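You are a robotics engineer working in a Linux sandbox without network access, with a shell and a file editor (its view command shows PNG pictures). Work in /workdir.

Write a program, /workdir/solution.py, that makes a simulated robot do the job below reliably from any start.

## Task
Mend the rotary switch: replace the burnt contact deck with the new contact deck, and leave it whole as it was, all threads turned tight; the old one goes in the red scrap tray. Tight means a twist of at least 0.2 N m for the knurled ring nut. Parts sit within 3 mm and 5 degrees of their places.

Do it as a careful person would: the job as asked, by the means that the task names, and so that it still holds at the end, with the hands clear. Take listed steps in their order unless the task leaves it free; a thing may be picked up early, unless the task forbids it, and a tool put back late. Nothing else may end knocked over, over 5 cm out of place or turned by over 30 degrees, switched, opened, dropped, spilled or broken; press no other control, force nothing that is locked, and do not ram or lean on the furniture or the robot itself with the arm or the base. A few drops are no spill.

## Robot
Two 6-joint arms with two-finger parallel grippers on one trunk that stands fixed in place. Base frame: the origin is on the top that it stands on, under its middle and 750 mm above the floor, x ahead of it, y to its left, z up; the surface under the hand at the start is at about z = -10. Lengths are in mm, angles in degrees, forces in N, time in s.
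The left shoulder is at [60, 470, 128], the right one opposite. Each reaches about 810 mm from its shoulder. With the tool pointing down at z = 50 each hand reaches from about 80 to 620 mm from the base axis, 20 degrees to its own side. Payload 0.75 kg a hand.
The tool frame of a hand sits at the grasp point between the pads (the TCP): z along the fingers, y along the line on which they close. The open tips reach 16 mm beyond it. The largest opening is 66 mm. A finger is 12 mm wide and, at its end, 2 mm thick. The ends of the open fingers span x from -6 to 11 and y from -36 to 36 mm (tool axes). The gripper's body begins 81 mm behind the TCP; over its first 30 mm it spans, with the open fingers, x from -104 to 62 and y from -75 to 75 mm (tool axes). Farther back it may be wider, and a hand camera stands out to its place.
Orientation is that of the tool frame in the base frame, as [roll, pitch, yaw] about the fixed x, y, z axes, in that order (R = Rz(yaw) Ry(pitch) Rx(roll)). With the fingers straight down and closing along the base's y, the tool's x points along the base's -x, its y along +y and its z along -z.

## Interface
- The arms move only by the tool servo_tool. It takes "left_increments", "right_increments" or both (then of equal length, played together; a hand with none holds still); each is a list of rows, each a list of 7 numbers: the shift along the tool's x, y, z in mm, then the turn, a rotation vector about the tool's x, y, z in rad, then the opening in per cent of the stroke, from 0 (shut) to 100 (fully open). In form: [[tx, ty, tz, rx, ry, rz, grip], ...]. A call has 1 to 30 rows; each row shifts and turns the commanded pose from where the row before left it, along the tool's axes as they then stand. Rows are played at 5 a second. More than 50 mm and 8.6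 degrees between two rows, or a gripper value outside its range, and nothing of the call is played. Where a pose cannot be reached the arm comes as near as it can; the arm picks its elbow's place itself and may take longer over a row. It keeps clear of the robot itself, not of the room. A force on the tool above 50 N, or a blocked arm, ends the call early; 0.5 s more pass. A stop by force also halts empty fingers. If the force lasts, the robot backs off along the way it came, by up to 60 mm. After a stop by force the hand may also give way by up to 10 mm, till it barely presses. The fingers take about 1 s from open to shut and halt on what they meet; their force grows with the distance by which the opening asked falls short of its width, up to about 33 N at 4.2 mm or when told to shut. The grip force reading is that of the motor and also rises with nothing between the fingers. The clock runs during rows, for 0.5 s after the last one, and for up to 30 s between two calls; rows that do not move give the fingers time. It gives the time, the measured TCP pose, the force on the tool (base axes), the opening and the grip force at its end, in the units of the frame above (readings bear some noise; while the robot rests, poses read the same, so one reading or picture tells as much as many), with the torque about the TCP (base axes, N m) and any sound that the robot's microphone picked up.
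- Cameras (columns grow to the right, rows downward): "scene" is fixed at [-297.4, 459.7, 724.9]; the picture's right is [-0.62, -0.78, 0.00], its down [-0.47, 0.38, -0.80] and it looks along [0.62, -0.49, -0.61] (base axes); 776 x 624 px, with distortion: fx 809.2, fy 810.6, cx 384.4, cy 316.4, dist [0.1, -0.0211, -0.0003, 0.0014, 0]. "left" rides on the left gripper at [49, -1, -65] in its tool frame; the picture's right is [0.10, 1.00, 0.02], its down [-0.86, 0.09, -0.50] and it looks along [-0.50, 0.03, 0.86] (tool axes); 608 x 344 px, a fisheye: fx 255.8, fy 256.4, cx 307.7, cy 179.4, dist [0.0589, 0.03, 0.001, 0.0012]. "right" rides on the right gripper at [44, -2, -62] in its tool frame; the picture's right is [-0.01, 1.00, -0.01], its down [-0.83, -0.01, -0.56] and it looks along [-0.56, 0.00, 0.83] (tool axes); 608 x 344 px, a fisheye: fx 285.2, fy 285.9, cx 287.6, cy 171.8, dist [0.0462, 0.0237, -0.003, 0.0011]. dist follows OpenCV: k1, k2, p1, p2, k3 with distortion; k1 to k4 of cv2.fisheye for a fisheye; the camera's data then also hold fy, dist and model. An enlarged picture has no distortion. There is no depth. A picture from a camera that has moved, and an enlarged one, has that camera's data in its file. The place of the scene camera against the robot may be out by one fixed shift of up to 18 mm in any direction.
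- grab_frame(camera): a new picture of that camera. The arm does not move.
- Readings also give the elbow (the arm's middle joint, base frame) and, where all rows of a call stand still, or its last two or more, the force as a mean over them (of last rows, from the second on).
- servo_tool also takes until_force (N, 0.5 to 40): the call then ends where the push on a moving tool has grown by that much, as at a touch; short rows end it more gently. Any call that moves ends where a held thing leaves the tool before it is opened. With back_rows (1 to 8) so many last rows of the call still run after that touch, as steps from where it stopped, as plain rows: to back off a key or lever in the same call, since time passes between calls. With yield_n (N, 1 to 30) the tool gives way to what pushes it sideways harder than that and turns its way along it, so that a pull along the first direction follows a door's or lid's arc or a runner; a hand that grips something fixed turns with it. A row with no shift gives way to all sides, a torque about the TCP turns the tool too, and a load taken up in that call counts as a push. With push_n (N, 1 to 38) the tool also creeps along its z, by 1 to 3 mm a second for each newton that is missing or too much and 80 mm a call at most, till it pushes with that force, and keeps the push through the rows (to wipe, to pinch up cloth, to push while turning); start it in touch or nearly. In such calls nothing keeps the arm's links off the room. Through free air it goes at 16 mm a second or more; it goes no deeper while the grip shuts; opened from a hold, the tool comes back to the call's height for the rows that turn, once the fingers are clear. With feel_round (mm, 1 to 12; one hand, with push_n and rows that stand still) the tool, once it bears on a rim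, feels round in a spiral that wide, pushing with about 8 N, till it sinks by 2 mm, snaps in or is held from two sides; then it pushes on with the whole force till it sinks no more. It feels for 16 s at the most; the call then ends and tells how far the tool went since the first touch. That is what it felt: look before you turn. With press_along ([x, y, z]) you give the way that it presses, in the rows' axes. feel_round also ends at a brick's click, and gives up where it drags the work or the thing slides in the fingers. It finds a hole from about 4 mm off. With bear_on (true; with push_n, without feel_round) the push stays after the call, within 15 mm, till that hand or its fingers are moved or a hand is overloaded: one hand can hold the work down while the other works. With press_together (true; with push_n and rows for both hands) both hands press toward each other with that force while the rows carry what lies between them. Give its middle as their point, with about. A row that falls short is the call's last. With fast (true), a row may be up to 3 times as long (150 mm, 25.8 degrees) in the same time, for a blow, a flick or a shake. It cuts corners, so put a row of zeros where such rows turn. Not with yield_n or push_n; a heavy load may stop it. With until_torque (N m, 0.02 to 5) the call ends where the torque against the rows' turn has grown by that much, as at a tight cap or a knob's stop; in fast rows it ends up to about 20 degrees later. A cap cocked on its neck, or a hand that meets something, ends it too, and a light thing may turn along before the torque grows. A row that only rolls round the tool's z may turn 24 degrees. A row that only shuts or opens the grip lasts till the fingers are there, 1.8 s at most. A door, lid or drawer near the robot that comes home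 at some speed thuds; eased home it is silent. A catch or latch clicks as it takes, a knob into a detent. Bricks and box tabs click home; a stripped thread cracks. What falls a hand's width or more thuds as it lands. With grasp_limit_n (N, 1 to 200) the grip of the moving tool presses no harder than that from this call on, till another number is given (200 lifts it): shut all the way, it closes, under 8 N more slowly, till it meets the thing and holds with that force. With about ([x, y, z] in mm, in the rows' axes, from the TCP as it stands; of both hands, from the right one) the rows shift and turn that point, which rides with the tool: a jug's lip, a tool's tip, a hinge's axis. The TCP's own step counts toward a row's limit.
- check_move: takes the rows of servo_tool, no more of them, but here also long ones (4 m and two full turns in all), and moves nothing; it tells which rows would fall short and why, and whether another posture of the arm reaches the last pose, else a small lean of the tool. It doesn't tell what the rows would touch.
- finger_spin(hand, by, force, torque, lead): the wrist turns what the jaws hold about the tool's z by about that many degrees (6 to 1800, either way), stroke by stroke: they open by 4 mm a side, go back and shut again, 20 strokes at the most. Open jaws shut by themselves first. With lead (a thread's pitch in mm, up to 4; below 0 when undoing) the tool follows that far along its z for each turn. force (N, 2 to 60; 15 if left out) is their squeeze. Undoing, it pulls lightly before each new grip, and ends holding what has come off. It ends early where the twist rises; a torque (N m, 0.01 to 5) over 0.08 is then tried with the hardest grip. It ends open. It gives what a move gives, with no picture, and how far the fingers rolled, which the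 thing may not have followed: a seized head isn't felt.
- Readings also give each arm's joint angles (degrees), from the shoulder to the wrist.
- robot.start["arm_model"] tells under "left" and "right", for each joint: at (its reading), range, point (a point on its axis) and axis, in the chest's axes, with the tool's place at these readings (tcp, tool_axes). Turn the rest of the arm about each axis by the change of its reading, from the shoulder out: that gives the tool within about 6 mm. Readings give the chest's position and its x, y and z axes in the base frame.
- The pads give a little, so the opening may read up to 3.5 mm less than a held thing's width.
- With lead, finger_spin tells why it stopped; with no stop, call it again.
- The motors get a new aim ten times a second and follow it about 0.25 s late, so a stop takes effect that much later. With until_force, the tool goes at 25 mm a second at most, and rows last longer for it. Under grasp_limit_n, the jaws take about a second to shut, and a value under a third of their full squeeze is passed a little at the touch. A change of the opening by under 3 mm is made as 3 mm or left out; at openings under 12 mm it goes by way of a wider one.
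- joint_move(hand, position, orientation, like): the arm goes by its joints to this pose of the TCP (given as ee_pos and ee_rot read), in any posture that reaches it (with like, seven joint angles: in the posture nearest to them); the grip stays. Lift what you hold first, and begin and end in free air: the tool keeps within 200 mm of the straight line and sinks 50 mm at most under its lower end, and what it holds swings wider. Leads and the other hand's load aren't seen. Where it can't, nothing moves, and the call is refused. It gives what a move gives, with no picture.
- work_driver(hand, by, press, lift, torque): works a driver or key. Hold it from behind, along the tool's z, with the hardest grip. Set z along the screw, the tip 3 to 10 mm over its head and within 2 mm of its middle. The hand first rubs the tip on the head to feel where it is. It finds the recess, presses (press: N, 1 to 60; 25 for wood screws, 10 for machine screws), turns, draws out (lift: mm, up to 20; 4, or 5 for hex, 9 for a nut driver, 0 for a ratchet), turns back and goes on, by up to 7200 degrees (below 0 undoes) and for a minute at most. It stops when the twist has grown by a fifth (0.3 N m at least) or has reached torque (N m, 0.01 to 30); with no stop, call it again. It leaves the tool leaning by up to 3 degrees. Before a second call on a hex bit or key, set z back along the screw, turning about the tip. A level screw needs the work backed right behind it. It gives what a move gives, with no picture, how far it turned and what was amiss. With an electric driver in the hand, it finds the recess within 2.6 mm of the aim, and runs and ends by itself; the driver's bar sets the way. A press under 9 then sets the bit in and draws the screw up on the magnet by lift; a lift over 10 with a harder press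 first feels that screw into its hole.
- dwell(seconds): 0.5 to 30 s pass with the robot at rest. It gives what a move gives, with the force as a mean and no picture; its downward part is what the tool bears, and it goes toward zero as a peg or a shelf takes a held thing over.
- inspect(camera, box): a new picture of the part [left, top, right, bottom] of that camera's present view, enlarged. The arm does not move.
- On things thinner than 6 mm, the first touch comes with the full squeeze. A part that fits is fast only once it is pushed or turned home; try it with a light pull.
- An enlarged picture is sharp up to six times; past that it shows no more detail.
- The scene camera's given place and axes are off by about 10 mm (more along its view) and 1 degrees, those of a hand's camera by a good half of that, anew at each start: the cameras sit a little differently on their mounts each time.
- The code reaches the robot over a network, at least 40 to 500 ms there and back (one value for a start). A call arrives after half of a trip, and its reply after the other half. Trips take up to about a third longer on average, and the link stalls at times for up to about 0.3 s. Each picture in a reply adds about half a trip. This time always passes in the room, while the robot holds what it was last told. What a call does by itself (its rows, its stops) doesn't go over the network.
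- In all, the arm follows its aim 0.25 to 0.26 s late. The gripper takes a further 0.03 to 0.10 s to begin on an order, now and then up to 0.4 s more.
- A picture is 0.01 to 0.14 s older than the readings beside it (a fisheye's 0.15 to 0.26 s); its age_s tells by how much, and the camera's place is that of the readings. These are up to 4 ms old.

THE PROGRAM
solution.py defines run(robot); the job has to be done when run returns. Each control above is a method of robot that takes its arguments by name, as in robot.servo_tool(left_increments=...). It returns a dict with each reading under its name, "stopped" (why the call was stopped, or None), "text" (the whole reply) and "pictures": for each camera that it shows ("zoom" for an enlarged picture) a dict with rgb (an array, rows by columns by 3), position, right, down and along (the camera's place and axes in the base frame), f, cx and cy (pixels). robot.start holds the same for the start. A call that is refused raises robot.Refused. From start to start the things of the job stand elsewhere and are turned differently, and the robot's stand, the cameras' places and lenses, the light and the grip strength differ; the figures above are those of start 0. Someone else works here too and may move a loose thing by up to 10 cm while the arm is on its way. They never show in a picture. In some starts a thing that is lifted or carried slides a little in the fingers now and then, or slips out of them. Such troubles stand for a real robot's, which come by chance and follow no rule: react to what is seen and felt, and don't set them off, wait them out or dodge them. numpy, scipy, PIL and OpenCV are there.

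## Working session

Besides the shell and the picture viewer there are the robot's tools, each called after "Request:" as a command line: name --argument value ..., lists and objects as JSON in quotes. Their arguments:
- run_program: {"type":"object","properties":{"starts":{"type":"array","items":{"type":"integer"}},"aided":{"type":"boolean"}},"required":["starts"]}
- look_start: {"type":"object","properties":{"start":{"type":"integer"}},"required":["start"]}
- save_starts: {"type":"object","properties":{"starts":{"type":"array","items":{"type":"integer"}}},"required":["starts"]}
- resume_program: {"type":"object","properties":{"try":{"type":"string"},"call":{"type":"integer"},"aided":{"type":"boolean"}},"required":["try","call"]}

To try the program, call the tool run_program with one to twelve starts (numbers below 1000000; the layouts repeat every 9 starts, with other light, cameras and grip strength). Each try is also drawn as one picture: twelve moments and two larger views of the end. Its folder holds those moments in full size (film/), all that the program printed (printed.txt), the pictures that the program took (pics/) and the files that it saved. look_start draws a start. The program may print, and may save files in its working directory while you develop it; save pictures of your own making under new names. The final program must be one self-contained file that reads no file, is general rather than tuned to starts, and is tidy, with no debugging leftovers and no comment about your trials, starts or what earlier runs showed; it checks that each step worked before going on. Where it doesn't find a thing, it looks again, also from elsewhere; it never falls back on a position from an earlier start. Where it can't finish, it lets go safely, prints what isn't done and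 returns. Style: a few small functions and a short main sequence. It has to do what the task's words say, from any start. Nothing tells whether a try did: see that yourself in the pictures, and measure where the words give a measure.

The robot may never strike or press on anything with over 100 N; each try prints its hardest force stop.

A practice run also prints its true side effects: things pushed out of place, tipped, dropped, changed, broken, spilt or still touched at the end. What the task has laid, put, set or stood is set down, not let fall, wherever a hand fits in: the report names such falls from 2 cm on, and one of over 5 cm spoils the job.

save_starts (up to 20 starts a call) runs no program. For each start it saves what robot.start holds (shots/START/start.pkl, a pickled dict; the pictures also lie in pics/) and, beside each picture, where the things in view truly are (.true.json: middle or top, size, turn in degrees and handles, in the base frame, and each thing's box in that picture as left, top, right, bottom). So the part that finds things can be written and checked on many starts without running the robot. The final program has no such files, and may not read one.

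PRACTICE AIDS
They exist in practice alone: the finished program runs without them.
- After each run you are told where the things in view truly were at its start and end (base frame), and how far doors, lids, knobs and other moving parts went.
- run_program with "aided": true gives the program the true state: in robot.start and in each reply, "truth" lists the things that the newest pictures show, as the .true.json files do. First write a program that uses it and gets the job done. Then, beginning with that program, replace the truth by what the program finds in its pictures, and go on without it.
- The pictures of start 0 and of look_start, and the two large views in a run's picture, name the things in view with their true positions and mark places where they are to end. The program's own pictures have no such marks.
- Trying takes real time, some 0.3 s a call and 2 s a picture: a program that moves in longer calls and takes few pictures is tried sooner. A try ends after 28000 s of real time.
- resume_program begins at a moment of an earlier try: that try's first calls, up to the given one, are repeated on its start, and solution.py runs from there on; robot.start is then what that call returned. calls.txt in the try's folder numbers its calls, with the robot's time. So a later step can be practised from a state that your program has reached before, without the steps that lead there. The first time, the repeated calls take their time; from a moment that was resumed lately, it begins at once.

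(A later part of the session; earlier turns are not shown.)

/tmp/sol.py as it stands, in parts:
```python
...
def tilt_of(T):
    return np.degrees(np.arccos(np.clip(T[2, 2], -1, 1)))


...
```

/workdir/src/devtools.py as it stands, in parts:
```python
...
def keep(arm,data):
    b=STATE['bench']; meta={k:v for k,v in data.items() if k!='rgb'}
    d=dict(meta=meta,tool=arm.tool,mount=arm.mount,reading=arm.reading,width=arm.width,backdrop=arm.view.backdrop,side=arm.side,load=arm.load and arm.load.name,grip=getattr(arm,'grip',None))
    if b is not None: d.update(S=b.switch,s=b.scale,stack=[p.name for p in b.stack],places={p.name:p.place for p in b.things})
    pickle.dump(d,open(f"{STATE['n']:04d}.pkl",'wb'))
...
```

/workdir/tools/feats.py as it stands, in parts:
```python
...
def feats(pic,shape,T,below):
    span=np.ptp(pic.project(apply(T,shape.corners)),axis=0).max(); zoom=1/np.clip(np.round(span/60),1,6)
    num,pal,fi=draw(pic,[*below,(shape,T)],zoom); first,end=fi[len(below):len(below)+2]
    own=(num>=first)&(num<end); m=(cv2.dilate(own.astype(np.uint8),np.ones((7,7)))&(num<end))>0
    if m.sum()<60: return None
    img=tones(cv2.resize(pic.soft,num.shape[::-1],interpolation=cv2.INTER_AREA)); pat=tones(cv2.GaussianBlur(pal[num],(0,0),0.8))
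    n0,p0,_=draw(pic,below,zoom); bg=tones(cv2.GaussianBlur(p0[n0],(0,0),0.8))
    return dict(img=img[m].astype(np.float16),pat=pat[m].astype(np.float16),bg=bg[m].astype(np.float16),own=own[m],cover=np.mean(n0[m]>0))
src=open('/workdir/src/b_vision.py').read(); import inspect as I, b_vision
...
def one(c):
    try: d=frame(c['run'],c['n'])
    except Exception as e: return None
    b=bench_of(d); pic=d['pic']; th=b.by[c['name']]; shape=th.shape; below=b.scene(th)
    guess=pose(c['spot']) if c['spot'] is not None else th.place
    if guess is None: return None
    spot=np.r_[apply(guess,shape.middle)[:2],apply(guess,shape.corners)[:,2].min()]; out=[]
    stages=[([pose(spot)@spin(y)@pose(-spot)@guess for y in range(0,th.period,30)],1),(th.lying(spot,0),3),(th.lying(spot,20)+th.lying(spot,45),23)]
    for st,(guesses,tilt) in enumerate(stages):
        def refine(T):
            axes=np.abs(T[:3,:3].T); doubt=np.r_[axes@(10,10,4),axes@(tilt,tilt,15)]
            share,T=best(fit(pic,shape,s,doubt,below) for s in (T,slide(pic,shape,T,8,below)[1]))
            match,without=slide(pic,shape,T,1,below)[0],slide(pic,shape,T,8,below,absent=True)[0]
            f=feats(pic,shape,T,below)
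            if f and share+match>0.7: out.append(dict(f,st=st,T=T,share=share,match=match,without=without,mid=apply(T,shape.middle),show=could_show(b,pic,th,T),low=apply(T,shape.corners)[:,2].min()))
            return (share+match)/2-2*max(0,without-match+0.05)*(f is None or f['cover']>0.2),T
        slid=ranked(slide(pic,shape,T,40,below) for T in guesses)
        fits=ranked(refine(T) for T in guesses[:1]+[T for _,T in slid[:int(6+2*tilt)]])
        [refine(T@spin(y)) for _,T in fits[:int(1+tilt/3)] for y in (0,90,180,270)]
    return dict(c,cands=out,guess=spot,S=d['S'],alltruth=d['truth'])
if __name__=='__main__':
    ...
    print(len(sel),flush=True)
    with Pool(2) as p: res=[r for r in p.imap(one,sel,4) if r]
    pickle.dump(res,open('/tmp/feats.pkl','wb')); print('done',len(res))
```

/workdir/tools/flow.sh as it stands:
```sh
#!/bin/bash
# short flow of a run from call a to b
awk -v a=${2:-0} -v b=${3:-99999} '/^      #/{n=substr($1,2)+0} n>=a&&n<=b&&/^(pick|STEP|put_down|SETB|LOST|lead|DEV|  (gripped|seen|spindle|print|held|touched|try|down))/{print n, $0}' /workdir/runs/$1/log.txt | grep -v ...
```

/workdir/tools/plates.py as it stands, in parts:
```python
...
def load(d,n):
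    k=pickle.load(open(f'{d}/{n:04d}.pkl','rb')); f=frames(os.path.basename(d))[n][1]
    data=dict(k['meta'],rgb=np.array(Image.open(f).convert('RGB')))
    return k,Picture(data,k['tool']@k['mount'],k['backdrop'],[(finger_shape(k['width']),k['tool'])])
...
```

```bash
cd /workdir; a=$(grep -an "DEV drop burnt" runs/064_start221/log.txt | tail -1 | cut -d: -f1); tail -n +$a runs/064_start221/log.txt | awk '/STEP put_on/{exit} 1' | grep -av "^      #[0-9]* [lr] \|glide\|creep\|strangers" | sed 's/deck\[.*burnt\[/burnt[/' | cut -c1-150 | head -70
```

```text
DEV drop burnt deck 0 2
SETBACK the burnt deck has slipped from the fingers
STEP scrap burnt deck
LOST burnt deck [ 395.22 -256.53  148.54   36.63 -175.13    0.16]
lead burnt deck [ 395.22 -256.53    0.  ] right 0.4
      #417 picture burnt[420.0, -282.0, 6.0]-154.0/0 tray[393.0, -260.0, 5.0]-68.0/0
lead burnt deck [ 391.06 -258.51   -1.95] right 0.4
      #421 picture burnt[420.0, -282.0, 6.0]-154.0/0 tray[393.0, -260.0, 5.0]-68.0/0
  seen burnt deck 0.8 [  21.28  -24.61    9.18   -0.89    0.95 -152.32]
  seen more (0,) 0.79 [ 412.34 -283.11    7.23] 0.96
pick right burnt deck 90.0 0.0 5.51 [ 412.34 -283.11    7.23   -0.89    0.95 -152.32]
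      #426 picture burnt[420.0, -282.0, 6.0]-154.0/0 tray[393.0, -260.0, 5.0]-68.0/0
  seen burnt deck 0.77 [-5.02  0.77  1.76  0.48 -0.28  1.86]
  seen more (0,) 0.77 [ 417.18 -281.48    8.93] 0.82
      #429 picture burnt[420.0, -282.0, 6.0]-154.0/0 tray[393.0, -260.0, 5.0]-68.0/0
  seen burnt deck 0.73 [-0.46  0.56  0.31  0.45 -0.25  0.05]
  seen more (0,) 0.73 [ 417.86 -281.74    9.23] 0.98
SETBACK the burnt deck calls for another grasp
STEP scrap burnt deck
pick right burnt deck 180.0 0.0 12.24 [ 417.86 -281.74    9.23   -1.26   -0.45 -150.4 ]
      #440 picture burnt[420.0, -282.0, 6.0]-154.0/0 tray[393.0, -260.0, 5.0]-68.0/0
  seen burnt deck 0.73 [ 0.24 -0.64 -0.03 -0.46 -0.89 -0.7 ]
  seen more (0,) 0.73 [ 417.34 -281.3     9.2 ] 1.91
      #443 picture burnt[420.0, -282.0, 6.0]-154.0/0 tray[393.0, -260.0, 5.0]-68.0/0
  seen burnt deck 0.75 [-1.12  0.24 -0.37  0.26  0.18  0.08]
  seen more (0,) 0.75 [ 418.42 -280.97    8.79] 1.69
  gripped 0.0 46.07 [ 3.05 12.8  15.33 -0.99  1.31 -0.1 ]
SETBACK the fingers missed the burnt deck
STEP scrap burnt deck
pick right burnt deck 180.0 0.0 13.83 [ 418.42 -280.97    8.79   -2.26   -0.43 -151.01]
      #463 picture burnt[413.0, -264.0, 6.0]-153.0/0 tray[385.0, -241.0, 5.0]-67.0/0
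  seen burnt deck 0.72 [ -0.56 -19.72   0.49  -0.1   -0.19   0.14]
  seen more (0,) 0.72 [ 409.37 -263.44    9.31] 1.89
      #468 picture burnt[413.0, -264.0, 6.0]-153.0/0 tray[385.0, -241.0, 5.0]-67.0/0
  seen burnt deck 0.74 [-1.9   0.15 -0.51  0.13  0.31  0.14]
  seen more (0,) 0.74 [ 411.08 -262.66    8.74] 1.57
  gripped 48.3 46.07 [-1.43 -0.25 -0.38  0.03 -0.1  -0.17]
      #485 picture burnt[413.0, -262.0, 25.0]-154.0/0 tray[381.0, -238.0, 25.0]-64.0/0
  held burnt deck 0.73 moved [-0.99 -1.34 -0.39 -0.26  0.25 -0.57] in tool [-0.42  1.34 19.51] w 48.3
      #490 picture burnt[416.0, -250.0, 145.0]-159.0/1 tray[386.0, -224.0, 145.0]-69.0/1
  seen scrap tray 0.72 [ 24.96   2.67   0.08   1.79  -0.12 -90.19]
put_down right burnt deck [ 403.41 -280.37    4.      0.      0.    -67.42] 0.0
      #494 picture burnt[407.0, -281.0, 27.0]-70.0/2 tray[381.0, -311.0, 26.0]20.0/2
  held burnt deck 0.53 moved [-0.31 -0.13 -0.24 -0.2  -0.65  0.66] in tool [-0.73  1.48 19.74] w 48.3
  touched at [-1.24 -2.69  6.79 -0.08  0.01  0.57]
  release 36.2 46.07
      #509 picture burnt[403.0, -283.0, 6.0]-70.0/0 tray[376.0, -312.0, 5.0]20.0/0
  seen scrap tray 0.83 [-42.88 -16.24   2.26   1.1    1.56  -1.29]
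      #511 picture burnt[403.0, -283.0, 6.0]-70.0/0 tray[376.0, -312.0, 5.0]20.0/0
  seen burnt deck 0.78 [ 2.99 -3.62 -1.43 -0.83 -1.1  -1.24]
  seen more (0,) 0.78 [ 398.29 -284.43    9.36] 1.41
```

```bash
cd /workdir; for s in 222 231; do echo == $s; tools/flow.sh 064_start$s 0 99999 "seen|held|gripped|try|down \[|touched|spindle|print" | cut -c1-100 | awk '/STEP scrap/{f=1} /STEP screw/{exit} f' | head -48; done
```

```text
== 222
375 STEP scrap burnt deck
375 pick right burnt deck 180.0 0.0 0.39 [309.5 12.9 47.8 -0. -0. -100.7]
405 DEV drop burnt deck 0 2
406 SETBACK the burnt deck has slipped from the fingers
406 STEP scrap burnt deck
409 LOST burnt deck [448.67 -282.8 176.7 59.6 168.5 2.2]
412 lead burnt deck [448.67 -282.8 0. ] right 0.48
417 lead burnt deck [430.96 -269.0 1.1] right 0.45
422 pick right burnt deck 180.0 0.0 0.39 [450.5 -281.7 3.2 -0.4 -0.0 140.4]
440 put_down right burnt deck [437.07 -272.9 4. 0. 0. 141.7] 0.0
440 DEV drop burnt deck 0 2
441 SETBACK the burnt deck has slipped from the fingers
441 STEP scrap burnt deck
444 LOST burnt deck [440.67 -274.9 150.8 58.1 169.8 -0.1]
447 lead burnt deck [440.67 -274.9 0. ] right 0.47
453 lead burnt deck [437.07 -272.9 2.1] right 0.46
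457 pick right burnt deck 180.0 0.0 0.37 [439.9 -278.7 2.7 -0.6 -0.1 140.3]
478 put_down right burnt deck [436.86 -273.3 4. 0. 0. 141.6] 0.0
503 STEP put_on new deck
503 pick right new deck 180.0 0.0 0.21 [200.1 -136.7 -0.4 0. -0. -79.7]
521 put_down right new deck [216.03 31.9 0.1 0.1 -0.2 -120.3] 0.25
547 pick left new deck -0.0 0.0 0.36 [215.6 29.1 -0.2 -0.3 -0.6 -119.9]
564 DEV drop new deck 1 9
565 SETBACK the new deck has slipped from the fingers
565 STEP put_on new deck
565 LOST new deck [218.26 24.8 150.1 154.3 92.3 -0.2]
571 lead new deck [218.26 24.8 0. ] left 0.34
577 lead new deck [216. 36. 0.] left 0.31
587 pick left new deck -0.0 0.0 0.38 [212.4 31.9 -0.2 -0.1 0.3 -120. ]
655 STEP put_on scale plate
655 pick right scale plate 180.0 180.0 13.15 [170.5 -3.8 7.6 -164.6 -71.0 -1.7 ]
681 put_down right scale plate [168. -40. 7.78 -166.1 -69.0 0.0] 179.96
704 pick right scale plate -90.0 135.0 9.25 [168.6 -38.5 7.9 -165.8 -68.5 -0.7]
734 put_down right scale plate [169.91 4.6 26.6 29.2 -111.0 -110.5] 90.28
758 pick left scale plate 90.0 62.0 3.03 [168.8 7.6 29.2 29.3 -110.2 -111.1]
784 put_down left scale plate [252.59 247.0 7.9 6.7 -21.3 -149.0] 16.54
806 pick left scale plate 90.0 20.0 1.22 [251.9 247.1 4.5 6.1 -20.8 -149.0]
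830 put_down left scale plate [300. 236. 0.04 0.0 0.0 -45.4] 0.08
850 SETBACK the scale plate doesn't come to lie right
850 STEP put_on scale plate
861 pick left scale plate -0.0 0.0 0.11 [300.3 236.8 2.3 -0.4 -0.1 -45.2]
== 231
321 STEP scrap burnt deck
321 pick right burnt deck 180.0 0.0 0.33 [310.0 12.8 47.8 -0. -0. -100.7]
352 DEV drop burnt deck 4 5
353 SETBACK the burnt deck has slipped from the fingers
353 STEP scrap burnt deck
356 LOST burnt deck [311.08 14.8 192.4 -113.2 137.3 1.5]
369 lead burnt deck [310.06 12.8 0. ] left 0.33
375 lead burnt deck [265.85 21.2 6. ] left 0.3
380 lead burnt deck [354.27 4.4 6. ] right 1.38
388 lead burnt deck [310.06 12.8 47.8] left 0.33
396 lead burnt deck [301.09 -34.2 6. ] right 0.4
404 lead burnt deck [319.03 60.0 6. ] left 0.23
412 lead burnt deck [322.5 127.91 2.5] left 0.24
418 pick left burnt deck -0.0 45.0 2.47 [313.5 172.8 18.3 49.9 49.7 -61.2]
423 SETBACK the burnt deck calls for another grasp
423 STEP scrap burnt deck
429 pick left burnt deck 180.0 62.0 4.0 [316.91 174.9 11.7 57.3 67.2 -61.4]
434 SETBACK the burnt deck calls for another grasp
434 STEP scrap burnt deck
440 pick left burnt deck -90.0 20.0 2.03 [318.4 162.4 2.8 -44.6 -8.4 4.4 ]
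445 SETBACK the burnt deck calls for another grasp
445 STEP scrap burnt deck
451 pick left burnt deck 90.0 62.0 11.43 [317.4 169.8 -5.8 40.3 7.0 4.6]
456 SETBACK the burnt deck calls for another grasp
456 STEP scrap burnt deck
462 pick left burnt deck 180.0 118.0 11.58 [322.7 171.9 -6.4 77.2 -43.8 70.5]
467 SETBACK the burnt deck is not where it was
467 STEP scrap burnt deck
473 lead burnt deck [322.76 171.9 -0. ] left 0.26
479 lead burnt deck [336.68 131.0 14.1] left 0.28
484 lead burnt deck [274.75 148.3 2.5] left 0.11
489 lead burnt deck [319.03 60.0 6. ] left 0.23
521 lead burnt deck [260. 220. 0.] left 0.14
526 lead burnt deck [444. 332. 0.] left 0.5
531 lead burnt deck [264. -60. 0.] right 0.03
539 lead burnt deck [320. -72. 0.] right 0.78
544 lead burnt deck [308. -140. 0.] right 0.2
549 pick right burnt deck -0.0 0.0 2.61 [303.3 -141. 0.3 -0.3 -0.7 174.5]
576 put_down right burnt deck [438.83 -270.6 4. 0. 0. -38.2] 0.0
603 STEP put_on new deck
603 pick right new deck 180.0 0.0 0.21 [199.4 -137.7 0.6 0.0 0.1 -79.6 ]
619 put_down right new deck [168. 8. 0.01 0.0 -0.0 -75.1] 0.04
648 pick left new deck -0.0 0.0 0.1 [169.23 6.6 -0.1 -0.1 0.0 -75.5]
654 SETBACK the new deck is not where it was
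654 STEP put_on new deck
660 lead new deck [169.23 6.6 -0. ] right 0.4
668 lead new deck [120. 88. 0.] left 0.33
681 pick left new deck -0.0 0.0 0.11 [115.4 92.3 -0.9 0.3 0.5 -80.0]
```

```bash
cd /workdir; while ! grep -q "done\|Error" /tmp/feats.log; do sleep 10; done; cat /tmp/feats.log
```

```text
Still running in the background as job /tmp/bash_jobs.1000/5b4a8c3cd486 (pid 20022).
```

```bash
ps aux --sort=-%cpu | head -4 | cut -c1-150; free -m | head -2; cat /tmp/feats.log
```

```text
USER       PID %CPU %MEM    VSZ   RSS TTY      STAT START   TIME COMMAND
               total        used        free      shared  buff/cache   available
Mem:            3984        2219        1669          13         390        1765
497
```

```bash
free -m | head -2; cat /tmp/feats.log; ps aux --sort=-%mem | head -3 | cut -c1-100
```

```text
               total        used        free      shared  buff/cache   available
Mem:            3984        2678        1239          13         361        1306
497
USER       PID %CPU %MEM    VSZ   RSS TTY      STAT START   TIME COMMAND
```

```bash
cd /workdir; kill 19948 19950 19951; kill -- -$(cat /tmp/bash_jobs.1000/5b4a8c3cd486/pid); python - <<'E'
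s=open('tools/feats.py').read()
s=s.replace("    return dict(img=img[m].astype(np.float16),pat=pat[m].astype(np.float16),bg=bg[m].astype(np.float16),own=own[m],cover=np.mean(n0[m]>0))",
"    k=np.random.default_rng(0).permutation(m.sum())[:400]\n    return dict(img=img[m][k].astype(np.float16),pat=pat[m][k].astype(np.float16),bg=bg[m][k].astype(np.float16),own=own[m][k],cover=np.mean(n0[m]>0))")
s=s.replace("    return dict(c,cands=out,","""    keep=[]
    for o in sorted(out,key=lambda o:-o['share']-o['match']):
        if not any(k['st']==o['st'] and norm(k['mid']-o['mid'])<2.5 and k['T'][:3,2]@o['T'][:3,2]>0.99 for k in keep): keep.append(o)
    return dict(c,cands=keep,""")
s=s.replace("""    with Pool(2) as p: res=[r for r in p.imap(one,sel,4) if r]
    pickle.dump(res,open('/tmp/feats.pkl','wb')); print('done',len(res))""","""    with Pool(2) as p, open('/tmp/feats.pkl','wb') as o:
        for r in p.imap(one,sel[::-1],2):
            if r: pickle.dump(r,o); o.flush()
    print('done')""")
open('tools/feats.py','w').write(s)
E
nohup python tools/feats.py > /tmp/feats.log 2>&1 &
cat > /workdir/tools/featview.py <<'E'
import sys; sys.path.insert(0,'/workdir/tools')
from ov import *
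def load_feats():
    R=[]
    with open('/tmp/feats.pkl','rb') as f:
        while True:
            try: R.append(pickle.load(f))
            except Exception: break
    for r in R:
        for c in r['cands']:
            img,pat,bg=(c[k].astype(np.float32) for k in('img','pat','bg'))
            c['gain']=np.sqrt((img.var(0).sum()+25)/(pat.var(0).sum()+25)); e=norm(img-pat,axis=1); e0=norm(img-bg,axis=1); o=c['own']
            c['fid']=1-np.minimum(e[o]/50,1).mean(); c['fid0']=1-np.minimum(e0[o]/50,1).mean()
            c['dist']=norm((c['mid']-r['truth'][0])[:2]); c['terr']=abs(tilt_of(c['T'])-r['truth'][2]); c['far']=norm((c['mid']-r['guess'])[:2])
            c['ok']=c['dist']<20 and c['terr']<15; c['bad']=c['dist']>32
    return R
E
sleep 560; ls -la /tmp/feats.pkl
```

```text
-rw-r--r-- 1 agent agent 19117588 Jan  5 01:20 /tmp/feats.pkl
```

```bash
cd /workdir; sleep 500; cat > /tmp/t.py <<'E'
import sys; sys.path.insert(0,'/workdir/tools')
from featview import *
R=load_feats(); print(len(R))
sc=lambda c:(c['share']+c['match'])/2-2*max(0,c['without']-c['match']+0.05)*(c['cover']>0.35)
for name in ('ring nut','burnt deck','new deck','scale plate','knob'):
    for lab in('ok','bad'):
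        C=[max([c for c in r['cands'] if c[lab] and c['show']],key=sc,default=None) for r in R if r['name']==name]
        C=[c for c in C if c and (lab=='ok' or sc(c)>0.5)]
        if not C: continue
        print(name,lab,len(C),'score',np.percentile([sc(c) for c in C],[0,10,50,90,100]))
        for k in('share','match','gain','fid','low'): print('    ',k,np.percentile([c[k] for c in C],[0,10,50,90,100]),end='')
        print('    fid-fid0',np.percentile([c['fid']-c['fid0'] for c in C],[0,10,50,90,100]))
E
python /tmp/t.py
```

```text
148
ring nut ok 15 score [0.63 0.69 0.81 0.87 0.88]
     share [0.72 0.83 0.96 0.99 1.  ]     match [0.49 0.54 0.72 0.76 0.77]     gain [0.78 0.78 0.93 1.27 1.42]     fid [0.62 0.62 0.73 0.77 0.78]     low [-9.78 -8.63 -6.42 -2.   -1.52]    fid-fid0 [0.18 0.31 0.52 0.6  0.69]
ring nut bad 38 score [0.5  0.52 0.58 0.68 0.71]
     share [0.25 0.31 0.49 0.64 0.9 ]     match [0.25 0.63 0.73 0.8  0.83]     gain [0.68 0.77 0.96 1.28 1.34]     fid [0.   0.15 0.3  0.72 0.8 ]     low [-8.81 -3.77  2.83 71.92 72.29]    fid-fid0 [-0.51 -0.4  -0.01  0.25  0.35]
burnt deck ok 16 score [0.68 0.69 0.8  0.86 0.87]
     share [0.68 0.7  0.83 0.93 0.93]     match [0.64 0.67 0.73 0.81 0.82]     gain [0.72 0.72 0.96 1.06 1.12]     fid [0.58 0.59 0.67 0.74 0.77]     low [-5.03 -4.96 -3.89 -1.32  0.15]    fid-fid0 [0.55 0.56 0.64 0.73 0.74]
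burnt deck bad 3 score [0.57 0.58 0.61 0.63 0.64]
     share [0.39 0.39 0.41 0.41 0.41]     match [0.72 0.75 0.84 0.86 0.87]     gain [0.72 0.74 0.84 0.99 1.02]     fid [0.2  0.21 0.24 0.34 0.36]     low [-25.2  -24.84 -23.42 -15.31 -13.29]    fid-fid0 [-0.48 -0.47 -0.44 -0.36 -0.34]
new deck ok 3 score [0.81 0.81 0.82 0.86 0.87]
     share [0.93 0.93 0.95 0.96 0.96]     match [0.69 0.69 0.7  0.76 0.77]     gain [0.94 0.95 1.01 1.13 1.16]     fid [0.64 0.66 0.74 0.77 0.78]     low [-6.96 -6.57 -4.98 -4.64 -4.56]    fid-fid0 [0.48 0.49 0.52 0.68 0.72]
scale plate ok 21 score [0.82 0.83 0.91 0.95 0.96]
     share [0.78 0.8  0.91 0.98 0.99]     match [0.81 0.85 0.91 0.93 0.94]     gain [0.65 0.73 0.91 0.97 1.26]     fid [0.01 0.06 0.37 0.5  0.55]     low [-6.87 -6.15 -4.45 -2.88 -0.97]    fid-fid0 [-0.    0.05  0.35  0.49  0.54]
knob ok 5 score [0.81 0.82 0.83 0.85 0.87]
     share [0.77 0.79 0.82 0.85 0.86]     match [0.81 0.82 0.85 0.87 0.88]     gain [0.77 0.77 0.83 0.83 0.84]     fid [0.2  0.22 0.37 0.42 0.44]     low [-9.88 -9.88 -9.09 -5.51 -4.33]    fid-fid0 [0.18 0.2  0.37 0.41 0.44]
```

```bash
cd /workdir; while ! grep -q "done\|Error" /tmp/feats.log; do sleep 10; done; cat /tmp/feats.log
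```

```text
Still running in the background as job /tmp/bash_jobs.1000/c889dad710c5 (pid 21423).
```

```bash
cd /workdir; timeout 560 bash -c 'while ! grep -q "done\|Error" /tmp/feats.log; do sleep 5; done'; python /tmp/t.py
```

```text
497
ring nut ok 78 score [0.52 0.62 0.81 0.86 0.88]
     share [0.57 0.72 0.92 0.99 1.  ]     match [0.47 0.49 0.69 0.76 0.84]     gain [0.66 0.79 0.91 1.27 1.85]     fid [0.24 0.49 0.66 0.75 0.81]     low [-9.82 -7.75 -5.17 -1.74 84.42]    fid-fid0 [0.09 0.13 0.4  0.6  0.69]
ring nut bad 39 score [0.5  0.52 0.58 0.68 0.71]
     share [0.25 0.31 0.49 0.63 0.9 ]     match [0.25 0.63 0.74 0.8  0.87]     gain [0.68 0.72 0.95 1.28 1.34]     fid [0.   0.15 0.31 0.71 0.8 ]     low [-8.81 -3.76  3.61 71.91 72.29]    fid-fid0 [-0.51 -0.4   0.01  0.25  0.35]
burnt deck ok 74 score [0.65 0.67 0.78 0.87 0.89]
     share [0.64 0.7  0.83 0.94 0.98]     match [0.55 0.64 0.73 0.81 0.86]     gain [0.67 0.73 0.91 1.28 1.63]     fid [0.29 0.51 0.64 0.74 0.77]     low [-7.59 -5.39 -3.44  0.06  4.78]    fid-fid0 [0.28 0.45 0.6  0.7  0.74]
burnt deck bad 18 score [0.5  0.51 0.55 0.59 0.64]
     share [0.22 0.29 0.37 0.5  0.59]     match [0.56 0.63 0.72 0.81 0.87]     gain [0.72 0.77 1.12 1.53 1.69]     fid [0.08 0.11 0.23 0.53 0.63]     low [-25.2  -16.33  -3.8    0.34   3.43]    fid-fid0 [-0.71 -0.51 -0.15  0.05  0.09]
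new deck ok 76 score [0.53 0.62 0.79 0.88 0.91]
     share [0.5  0.63 0.92 0.95 0.97]     match [0.44 0.52 0.7  0.83 0.87]     gain [0.83 0.94 1.14 1.38 1.65]     fid [0.33 0.51 0.67 0.76 0.79]     low [-10.84  -6.45  -3.75  -1.39   1.63]    fid-fid0 [0.2  0.43 0.61 0.71 0.74]
new deck bad 1 score [0.56 0.56 0.56 0.56 0.56]
     share [0.36 0.36 0.36 0.36 0.36]     match [0.76 0.76 0.76 0.76 0.76]     gain [1.36 1.36 1.36 1.36 1.36]     fid [0.24 0.24 0.24 0.24 0.24]     low [-0.51 -0.51 -0.51 -0.51 -0.51]    fid-fid0 [-0.39 -0.39 -0.39 -0.39 -0.39]
scale plate ok 63 score [0.79 0.85 0.91 0.96 0.97]
     share [0.69 0.82 0.92 0.99 1.  ]     match [0.78 0.86 0.91 0.93 0.95]     gain [0.65 0.76 0.96 1.18 1.32]     fid [0.01 0.07 0.44 0.64 0.68]     low [-17.6   -8.33  -5.47  -2.94  56.68]    fid-fid0 [-0.    0.05  0.43  0.64  0.67]
scale plate bad 1 score [0.66 0.66 0.66 0.66 0.66]
     share [0.69 0.69 0.69 0.69 0.69]     match [0.82 0.82 0.82 0.82 0.82]     gain [0.51 0.51 0.51 0.51 0.51]     fid [0.01 0.01 0.01 0.01 0.01]     low [-1.13 -1.13 -1.13 -1.13 -1.13]    fid-fid0 [-0.62 -0.62 -0.62 -0.62 -0.62]
knob ok 23 score [0.65 0.82 0.85 0.91 0.94]
     share [0.59 0.78 0.83 0.93 0.96]     match [0.72 0.81 0.87 0.91 0.92]     gain [0.77 0.78 0.87 0.99 1.  ]     fid [0.09 0.21 0.43 0.51 0.56]     low [-16.45 -15.69  -9.09  -2.62   5.58]    fid-fid0 [0.   0.19 0.41 0.5  0.56]
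knob bad 1 score [0.52 0.52 0.52 0.52 0.52]
     share [0.44 0.44 0.44 0.44 0.44]     match [0.6 0.6 0.6 0.6 0.6]     gain [1.01 1.01 1.01 1.01 1.01]     fid [0.36 0.36 0.36 0.36 0.36]     low [-8.08 -8.08 -8.08 -8.08 -8.08]    fid-fid0 [0.27 0.27 0.27 0.27 0.27]
```

```bash
cd /workdir; cat > /tmp/t2.py <<'E'
import sys; sys.path.insert(0,'/workdir/tools')
from featview import *
from collections import Counter
R=load_feats()
for r in R:
    for c in r['cands']:
        img,pat,bg=(c[k].astype(np.float32)[c['own']] for k in('img','pat','bg'))
        c['vote']=np.mean(np.clip((norm(img-bg,axis=1)-norm(img-pat,axis=1))/15,-1,1))
def pen(c): return 2*max(0,c['without']-c['match']+0.05)
def base(c,a=.5): return a*c['share']+(1-a)*c['match']
V=dict(A=lambda c:base(c)-pen(c)*(c['cover']>.35),B=lambda c:base(c)-pen(c),
 C=lambda c:base(c)-pen(c)*(c['cover']>.35)-0.5*max(0,0.3-c['vote']),
 D=lambda c:base(c)-0.5*max(0,0.3-c['vote']),
 E=lambda c:base(c,.6)-pen(c)*(c['cover']>.35)-0.5*max(0,0.3-c['vote']),
 F=lambda c:base(c,.6)-pen(c)*(c['cover']>.35)-0.5*max(0,0.3-c['vote'])-(c['far']>75)-(c['low']<-20),
 G=lambda c:base(c,.6)-0.5*max(0,0.3-c['vote'])-(c['far']>75),
 H=lambda c:base(c,.6)-0.5*max(0,0.5-c['vote'])-(c['far']>75),
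 I=lambda c:.5*c['share']+.3*c['match']+.2*c['vote']-(c['far']>75),
 J=lambda c:.5*c['share']+.3*c['match']+.2*c['vote']-(c['far']>75)-pen(c)*(c['cover']>.35),
)
def decide(r,f):
    s,b=-9,None
    for st,en in((0,9),(1,.84),(2,.68)):
        C=[c for c in r['cands'] if c['st']==st]
        if s<en and C:
            c=max(C,key=f)
            if f(c)>s+0.03: s,b=f(c),c
    return s,b
if __name__=='__main__':
  for k,f in V.items():
    n=Counter(); oks=[];bads=[]
    for r in R:
        s,b=decide(r,f); least=.49 if r['spot'] is None else .61; has=any(c['ok'] and c['show'] and c['share']>.55 and c['far']<60 for c in r['cands'])
        if b and b['show']: (oks if b['ok'] else bads if b['bad'] else []).append(s)
        if b and s>least and b['show']: n['ok' if b['ok'] else 'false' if b['bad'] else 'pose']+=1
        else: n['miss' if has else 'none']+=1
    print(k,sorted(n.items()),np.percentile(oks,[0,2,5,25,50]),np.sort(bads)[::-1][:8])
  for k in sys.argv[1:]:
    for r in R:
        s,b=decide(r,V[k])
        if b and b['show'] and not b['ok'] and s>.5: print(k,r['run'],r['n'],r['name'],'S' if r['spot'] is not None else 'L','tilt',r['truth'][2],round(tilt_of(b['T'])),*[f"{q} {b[q]:.2f}" for q in('share','match','vote','cover')],*[f"{q} {b[q]:.0f}" for q in('dist','low')],round(s,2),'best ok',round(max([V[k](c) for c in r['cands'] if c['ok']],default=0),2))
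E
python /tmp/t2.py I
```

```text
A [('false', 29), ('miss', 5), ('none', 154), ('ok', 292), ('pose', 17)] [0.52 0.57 0.62 0.74 0.81] [0.71 0.7  0.7  0.69 0.68 0.67 0.66 0.66]
B [('false', 17), ('miss', 7), ('none', 167), ('ok', 289), ('pose', 17)] [0.37 0.56 0.61 0.74 0.81] [0.71 0.7  0.7  0.69 0.68 0.67 0.66 0.64]
C [('false', 17), ('miss', 5), ('none', 166), ('ok', 292), ('pose', 17)] [0.52 0.57 0.61 0.74 0.81] [0.71 0.7  0.7  0.69 0.68 0.67 0.64 0.63]
D [('false', 21), ('miss', 5), ('none', 163), ('ok', 292), ('pose', 16)] [0.52 0.57 0.61 0.74 0.81] [0.72 0.71 0.7  0.7  0.69 0.68 0.68 0.67]
E [('false', 15), ('miss', 4), ('none', 168), ('ok', 291), ('pose', 19)] [0.53 0.58 0.62 0.76 0.82] [0.7  0.69 0.69 0.69 0.67 0.64 0.61 0.61]
F [('false', 15), ('miss', 4), ('none', 168), ('ok', 291), ('pose', 19)] [0.53 0.58 0.62 0.76 0.82] [0.7  0.69 0.69 0.69 0.67 0.64 0.61 0.61]
G [('false', 19), ('miss', 4), ('none', 165), ('ok', 291), ('pose', 18)] [0.53 0.58 0.62 0.76 0.82] [0.7  0.7  0.69 0.69 0.69 0.67 0.66 0.64]
H [('false', 14), ('miss', 6), ('none', 169), ('ok', 288), ('pose', 20)] [0.5  0.54 0.61 0.76 0.82] [0.69 0.69 0.67 0.66 0.65 0.64 0.62 0.61]
I [('false', 17), ('miss', 1), ('none', 165), ('ok', 292), ('pose', 22)] [0.54 0.57 0.65 0.78 0.83] [0.67 0.66 0.66 0.64 0.64 0.61 0.6  0.6 ]
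J [('false', 15), ('miss', 1), ('none', 167), ('ok', 292), ('pose', 22)] [0.54 0.57 0.65 0.78 0.83] [0.67 0.66 0.66 0.64 0.64 0.61 0.6  0.59]
I 064_start231 388 burnt deck S tilt 0.0 68 share 0.56 match 0.53 vote 0.57 cover 0.73 dist 162 low -5 0.55 best ok 0
I 064_start229 813 ring nut L tilt 90.0 129 share 0.54 match 0.39 vote 0.64 cover 0.00 dist 14 low -9 0.52 best ok 0
I 064_start229 809 ring nut L tilt 90.0 67 share 0.86 match 0.43 vote 0.87 cover 0.00 dist 11 low -19 0.73 best ok 0.62
I 064_start229 292 ring nut S tilt 180.0 104 share 0.61 match 0.43 vote 0.44 cover 0.00 dist 3 low -2 0.52 best ok 0
I 064_start228 1010 ring nut L tilt 0.0 94 share 0.47 match 0.72 vote 0.47 cover 0.94 dist 221 low -4 0.54 best ok 0
I 064_start228 974 ring nut S tilt 0.0 91 share 0.53 match 0.75 vote 0.14 cover 0.62 dist 231 low -0 0.52 best ok 0
I 064_start228 898 ring nut L tilt 0.0 158 share 0.56 match 0.50 vote 0.36 cover 0.50 dist 271 low 1 0.5 best ok 0
I 064_start228 858 ring nut S tilt 0.0 90 share 0.66 match 0.74 vote 0.60 cover 1.00 dist 153 low 72 0.67 best ok 0
I 064_start228 852 ring nut S tilt 0.0 65 share 0.47 match 0.83 vote 0.23 cover 1.00 dist 135 low 4 0.53 best ok 0
I 064_start228 830 ring nut S tilt 0.0 47 share 0.48 match 0.83 vote 0.50 cover 0.77 dist 217 low 4 0.59 best ok 0
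I 064_start228 784 ring nut S tilt 0.0 90 share 0.65 match 0.74 vote 0.44 cover 1.00 dist 153 low 72 0.64 best ok 0
I 064_start228 757 ring nut S tilt 0.0 46 share 0.56 match 0.80 vote 0.38 cover 0.71 dist 217 low 6 0.6 best ok 0
I 064_start228 719 ring nut L tilt 0.0 89 share 0.63 match 0.79 vote 0.52 cover 1.00 dist 158 low 61 0.66 best ok 0
I 064_start228 714 ring nut L tilt 0.0 89 share 0.53 match 0.81 vote 0.55 cover 1.00 dist 155 low 62 0.61 best ok 0
I 064_start228 707 ring nut L tilt 0.0 91 share 0.55 match 0.70 vote 0.53 cover 1.00 dist 154 low 61 0.59 best ok 0
I 064_start228 697 ring nut L tilt 0.0 90 share 0.54 match 0.73 vote 0.37 cover 1.00 dist 157 low 63 0.56 best ok 0
I 064_start228 683 ring nut L tilt 0.0 89 share 0.54 match 0.69 vote 0.54 cover 0.99 dist 166 low 66 0.59 best ok 0
I 064_start228 676 ring nut L tilt 0.0 89 share 0.62 match 0.74 vote 0.65 cover 0.98 dist 153 low 65 0.66 best ok 0
I 064_start228 670 ring nut L tilt 0.0 90 share 0.49 match 0.76 vote 0.50 cover 0.94 dist 163 low 67 0.58 best ok 0
I 064_start228 662 ring nut L tilt 0.0 90 share 0.46 match 0.44 vote 0.96 cover 0.96 dist 170 low 71 0.56 best ok 0
I 064_start228 657 ring nut L tilt 0.0 90 share 0.48 match 0.70 vote 0.60 cover 0.96 dist 167 low 72 0.57 best ok 0
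I 064_start228 649 ring nut S tilt 0.0 90 share 0.67 match 0.74 vote 0.41 cover 1.00 dist 153 low 72 0.64 best ok 0
I 064_start228 638 ring nut S tilt 0.0 46 share 0.49 match 0.81 vote 0.45 cover 0.74 dist 217 low 5 0.58 best ok 0
I 064_start228 590 ring nut L tilt 0.0 43 share 0.63 match 0.44 vote 0.78 cover 0.11 dist 235 low 1 0.6 best ok 0
I 064_start227 562 burnt deck L tilt 0.0 180 share 0.73 match 0.64 vote 0.95 cover 0.00 dist 8 low -1 0.75 best ok 0.84
I 064_start222 322 scale plate L tilt 171.0 8 share 0.70 match 0.85 vote 0.87 cover 0.28 dist 5 low -4 0.78 best ok 0.91
I 064_start222 317 scale plate S tilt 171.0 1 share 0.85 match 0.92 vote 0.88 cover 0.28 dist 3 low 2 0.88 best ok 0.91
I 057_start147 1887 ring nut L tilt 53.0 120 share 0.71 match 0.53 vote 0.86 cover 0.75 dist 18 low 86 0.68 best ok 0.6
I 057_start147 1882 ring nut S tilt 53.0 126 share 0.88 match 0.40 vote 0.84 cover 1.00 dist 16 low 77 0.73 best ok 0.71
I 057_start147 1877 ring nut S tilt 53.0 65 share 0.49 match 0.75 vote 0.25 cover 1.00 dist 55 low 3 0.52 best ok 0
I 053_start128 804 scale plate S tilt 8.0 171 share 0.68 match 0.88 vote 0.75 cover 0.77 dist 8 low 57 0.75 best ok 0.75
I 051_start127 464 scale plate L tilt 180.0 2 share 0.82 match 0.92 vote 0.87 cover 0.00 dist 7 low -6 0.86 best ok 0.87
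I 051_start127 289 scale plate S tilt 180.0 1 share 0.88 match 0.90 vote 0.87 cover 0.00 dist 5 low -4 0.89 best ok 0.9
I 051_start124 557 new deck S tilt 60.0 96 share 0.51 match 0.37 vote 0.98 cover 0.00 dist 258 low 2 0.56 best ok 0
I 051_start124 498 new deck S tilt 60.0 59 share 0.75 match 0.68 vote -0.18 cover 1.00 dist 164 low 11 0.54 best ok 0
I 051_start120 651 knob L tilt 104.0 106 share 0.80 match 0.86 vote 0.80 cover 0.00 dist 20 low -9 0.82 best ok 0.86
I 048_start119 914 ring nut L tilt 90.0 71 share 0.70 match 0.35 vote 0.49 cover 0.00 dist 15 low -14 0.55 best ok 0.51
I 048_start119 579 burnt deck S tilt 26.0 9 share 0.71 match 0.69 vote 0.65 cover 0.37 dist 5 low -0 0.69 best ok 0.78
I 048_start119 497 burnt deck S tilt 22.0 68 share 0.42 match 0.31 vote 1.00 cover 1.00 dist 151 low -7 0.5 best ok 0
I 048_start118 677 ring nut S tilt 164.0 0 share 0.94 match 0.69 vote 0.83 cover 0.07 dist 9 low -0 0.84 best ok 0.9
I 048_start116 755 scale plate L tilt 180.0 0 share 0.80 match 0.91 vote 0.94 cover 0.00 dist 1 low -4 0.86 best ok 0.87
I 048_start116 512 scale plate S tilt 180.0 1 share 0.96 match 0.94 vote 0.96 cover 0.00 dist 2 low -7 0.95 best ok 0.96
I 048_start115 555 burnt deck S tilt 0.0 118 share 0.53 match 0.28 vote 0.99 cover 0.00 dist 209 low -6 0.55 best ok 0
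I 048_start114 206 knob S tilt 104.0 48 share 0.52 match 0.36 vote 0.85 cover 0.00 dist 188 low 71 0.54 best ok 0
I 048_start113 171 knob S tilt 91.0 57 share 0.64 match 0.69 vote 0.76 cover 0.23 dist 2 low -7 0.68 best ok 0.64
I 044_start62 525 scale plate L tilt 15.0 166 share 0.96 match 0.88 vote 0.95 cover 0.57 dist 5 low -2 0.93 best ok 0.94
I 044_start62 520 scale plate S tilt 15.0 170 share 0.86 match 0.89 vote 0.91 cover 0.54 dist 2 low -3 0.88 best ok 0.95
I 040_start48 690 scale plate L tilt 0.0 176 share 0.96 match 0.78 vote 0.84 cover 0.04 dist 17 low -17 0.88 best ok 0.87
I 040_start48 633 scale plate L tilt 160.0 20 share 0.95 match 0.87 vote 0.98 cover 0.16 dist 12 low -6 0.93 best ok 0.93
I 040_start48 524 new deck S tilt 0.0 167 share 0.57 match 0.66 vote 0.13 cover 1.00 dist 90 low 41 0.51 best ok 0
I 040_start48 518 new deck S tilt 0.0 88 share 0.57 match 0.64 vote 0.12 cover 0.92 dist 78 low 7 0.5 best ok 0
I 040_start48 510 new deck S tilt 0.0 62 share 0.33 match 0.75 vote 0.70 cover 0.99 dist 120 low -5 0.53 best ok 0
I 040_start48 496 new deck S tilt 0.0 59 share 0.55 match 0.64 vote 0.22 cover 0.90 dist 53 low 4 0.51 best ok 0
I 040_start48 324 scale plate S tilt 160.0 15 share 0.74 match 0.83 vote 0.99 cover 0.17 dist 10 low -11 0.82 best ok 0.93
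```

```bash
cd /workdir; cat > /tmp/t3.py <<'E'
import sys; sys.path.insert(0,'/tmp')
from t2 import *
V=dict(B=V['B'],K=lambda c:base(c)+.25*(c['vote']-.9)-(c['far']>75),L=lambda c:base(c,.6)+.25*(c['vote']-.9)-(c['far']>75),M=lambda c:base(c,.6)+.15*(c['vote']-.9)-(c['far']>75),N=lambda c:base(c,.5)+.15*(c['vote']-.9)-(c['far']>75))
for k,f in V.items():
    oks=[];bads=[]
    for r in R:
        s,b=decide(r,f)
        if b and b['show']: (oks if b['ok'] else bads if b['bad'] else []).append((round(s,2),r['run'][:3]+r['run'][9:],r['n'],r['name'][:5],'S' if r['spot'] is not None else 'L',round(b['low']),round(float(b['vote']),2)))
    print(k,np.percentile([o[0] for o in oks],[0,1,2,5,10,25,50]),np.sort([b[0] for b in bads])[::-1][:20])
    if k=='L': print(*[' '.join(map(str,o)) for o in sorted(oks)[:14]],sep='\n')
E
python /tmp/t3.py; grep -ah "^seek" runs/05[5-9]*/log.txt runs/064*/log.txt | awk '{print $2,$3,$4}' | sort | awk '{k=$1; if(c[k]++<3) print}'; grep -n "log(" src/d_search.py; sed -n 1,18p src/g_finding.py
```

```text
B [0.37 0.54 0.56 0.61 0.65 0.74 0.81] [0.71 0.7  0.7  0.69 0.68 0.67 0.66 0.64 0.63 0.63 0.63 0.63 0.62 0.61 0.59 0.58 0.57 0.51 0.49 0.48]
K [0.4  0.45 0.46 0.54 0.66 0.73 0.8 ] [0.63 0.61 0.61 0.58 0.58 0.58 0.56 0.55 0.54 0.53 0.53 0.53 0.51 0.5  0.5  0.49 0.49 0.48 0.47 0.46]
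L [0.45 0.47 0.5  0.59 0.67 0.75 0.81] [0.62 0.6  0.6  0.58 0.57 0.55 0.53 0.52 0.52 0.52 0.51 0.5  0.5  0.49 0.48 0.47 0.47 0.46 0.46 0.45]
0.45 048119 877 ring  L -6 0.31
0.45 048119 906 ring  L -5 0.38
0.46 048119 885 ring  L -10 0.5
0.47 048119 941 ring  L -6 0.41
0.48 048119 935 ring  L -6 0.35
0.49 048119 930 ring  S -1 0.32
0.5 057147 1169 ring  L -7 0.25
0.5 057147 1172 ring  L -4 0.2
0.5 057148 388 new d L -3 0.72
0.52 051128 479 new d L -5 0.85
0.53 051128 482 new d L -4 0.83
0.54 04045 754 ring  L -6 0.46
0.54 04045 759 ring  L -5 0.39
0.54 048119 901 ring  S -1 0.31
M [0.49 0.52 0.54 0.6  0.66 0.75 0.81] [0.65 0.64 0.63 0.63 0.62 0.59 0.58 0.56 0.56 0.56 0.55 0.55 0.54 0.54 0.53 0.52 0.51 0.51 0.51 0.5 ]
N [0.45 0.49 0.52 0.57 0.66 0.74 0.8 ] [0.67 0.66 0.65 0.64 0.63 0.63 0.61 0.6  0.6  0.58 0.57 0.57 0.56 0.55 0.55 0.55 0.54 0.53 0.53 0.52]
new deck 0.77
new deck 0.77
new deck 0.77
scrap tray 0.76
scrap tray 0.79
scrap tray 0.79
25:    light = np.log(colours + 8).mean(axis=-1)
26:    hue = np.log(colours + 8) - light[..., None]
from f_bench import *


# ---------------------------------------------------------------- finding the switch

def seek(shape, views):
    """The best match of an upright shape in the arms' views: its score, and the arm that saw it with its pose."""
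    return best((score, (arm, T)) for arm, picture in views for score, T in [hunt(picture, shape)])


def seek_switch(bench):
    for yaws in SCANS:
        score, found = seek(bench.switch_shape(), scan(bench, yaws))
        if score > 0.62:
            return found
    raise Trouble("the switch is nowhere to be seen")
```

```bash
cd /workdir; cat > /tmp/t3.py <<'E'
import sys; sys.path.insert(0,'/tmp')
from t2 import *
for r in R:
    for c in r['cands']:
        img,pat,bg=(c[k].astype(np.float32)[c['own']] for k in('img','pat','bg'))
        c['against']=np.mean(norm(img-bg,axis=1)<norm(img-pat,axis=1)-5)
V=dict(K=lambda c:base(c)-.5*c['against']-(c['far']>75),L=lambda c:base(c,.6)-.5*c['against']-(c['far']>75),M=lambda c:base(c,.6)-.8*max(0,c['against']-.08)-(c['far']>75),N=lambda c:base(c,.6)-1.5*c['against']**2-(c['far']>75))
for k,f in V.items():
    oks=[];bads=[]
    for r in R:
        s,b=decide(r,f)
        if b and b['show']: (oks if b['ok'] else bads if b['bad'] else []).append((round(s,2),r['run'][:3]+r['run'][9:],r['n'],r['name'][:5],'S' if r['spot'] is not None else 'L',round(b['low']),round(float(b['against']),2)))
    print(k,np.percentile([o[0] for o in oks],[0,1,2,5,10,25,50]),np.sort([b[0] for b in bads])[::-1][:20])
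    if k=='N': print(*[' '.join(map(str,o))+'   |  '+' '.join(map(str,p)) for o,p in zip(sorted(oks)[:12],sorted(bads)[::-1])],sep='\n'); print(np.percentile([o[-1] for o in oks],[50,75,90,95,100]))
E
python /tmp/t3.py
```

```text
K [0.51 0.52 0.56 0.58 0.65 0.72 0.79] [0.76 0.66 0.65 0.64 0.64 0.63 0.62 0.6  0.6  0.6  0.59 0.59 0.59 0.57 0.57 0.56 0.56 0.55 0.55 0.55]
L [0.5  0.53 0.58 0.6  0.65 0.74 0.8 ] [0.74 0.63 0.62 0.62 0.62 0.61 0.6  0.58 0.58 0.58 0.57 0.56 0.56 0.56 0.55 0.55 0.54 0.53 0.52 0.52]
M [0.53 0.55 0.58 0.62 0.66 0.75 0.82] [0.76 0.66 0.63 0.62 0.62 0.62 0.61 0.6  0.6  0.59 0.59 0.59 0.58 0.57 0.55 0.55 0.55 0.55 0.54 0.54]
N [0.53 0.54 0.58 0.63 0.66 0.75 0.82] [0.76 0.65 0.64 0.63 0.62 0.62 0.62 0.62 0.62 0.61 0.59 0.59 0.59 0.58 0.58 0.58 0.57 0.56 0.56 0.55]
0.53 048119 914 ring  L -6 0.01   |  0.76 057147 1882 ring  S 73 0.04
0.53 051128 479 new d L -5 0.03   |  0.65 064228 757 ring  S 6 0.07
0.53 057148 388 new d L -3 0.08   |  0.64 064228 858 ring  S 72 0.2
0.54 051128 482 new d L -4 0.03   |  0.63 057147 1864 ring  S 4 0.0
0.55 048119 885 ring  L -10 0.0   |  0.62 064228 974 ring  S 0 0.03
0.58 048119 906 ring  L -5 0.02   |  0.62 064228 830 ring  S 4 0.0
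0.58 054124 639 new d S -5 0.0   |  0.62 064228 719 ring  L 61 0.22
0.59 048119 877 ring  L -6 0.06   |  0.62 064228 676 ring  L 65 0.17
0.59 048119 941 ring  L -6 0.02   |  0.62 064228 638 ring  S 4 0.0
0.6 04046 697 new d L -4 0.04   |  0.61 064228 852 ring  S 4 0.07
0.6 051124 565 new d S -6 0.0   |  0.59 064228 932 ring  S 1 0.08
0.61 04046 693 new d L -4 0.02   |  0.59 057147 1877 ring  S 3 0.06
[0.02 0.05 0.08 0.11 0.2 ]
```

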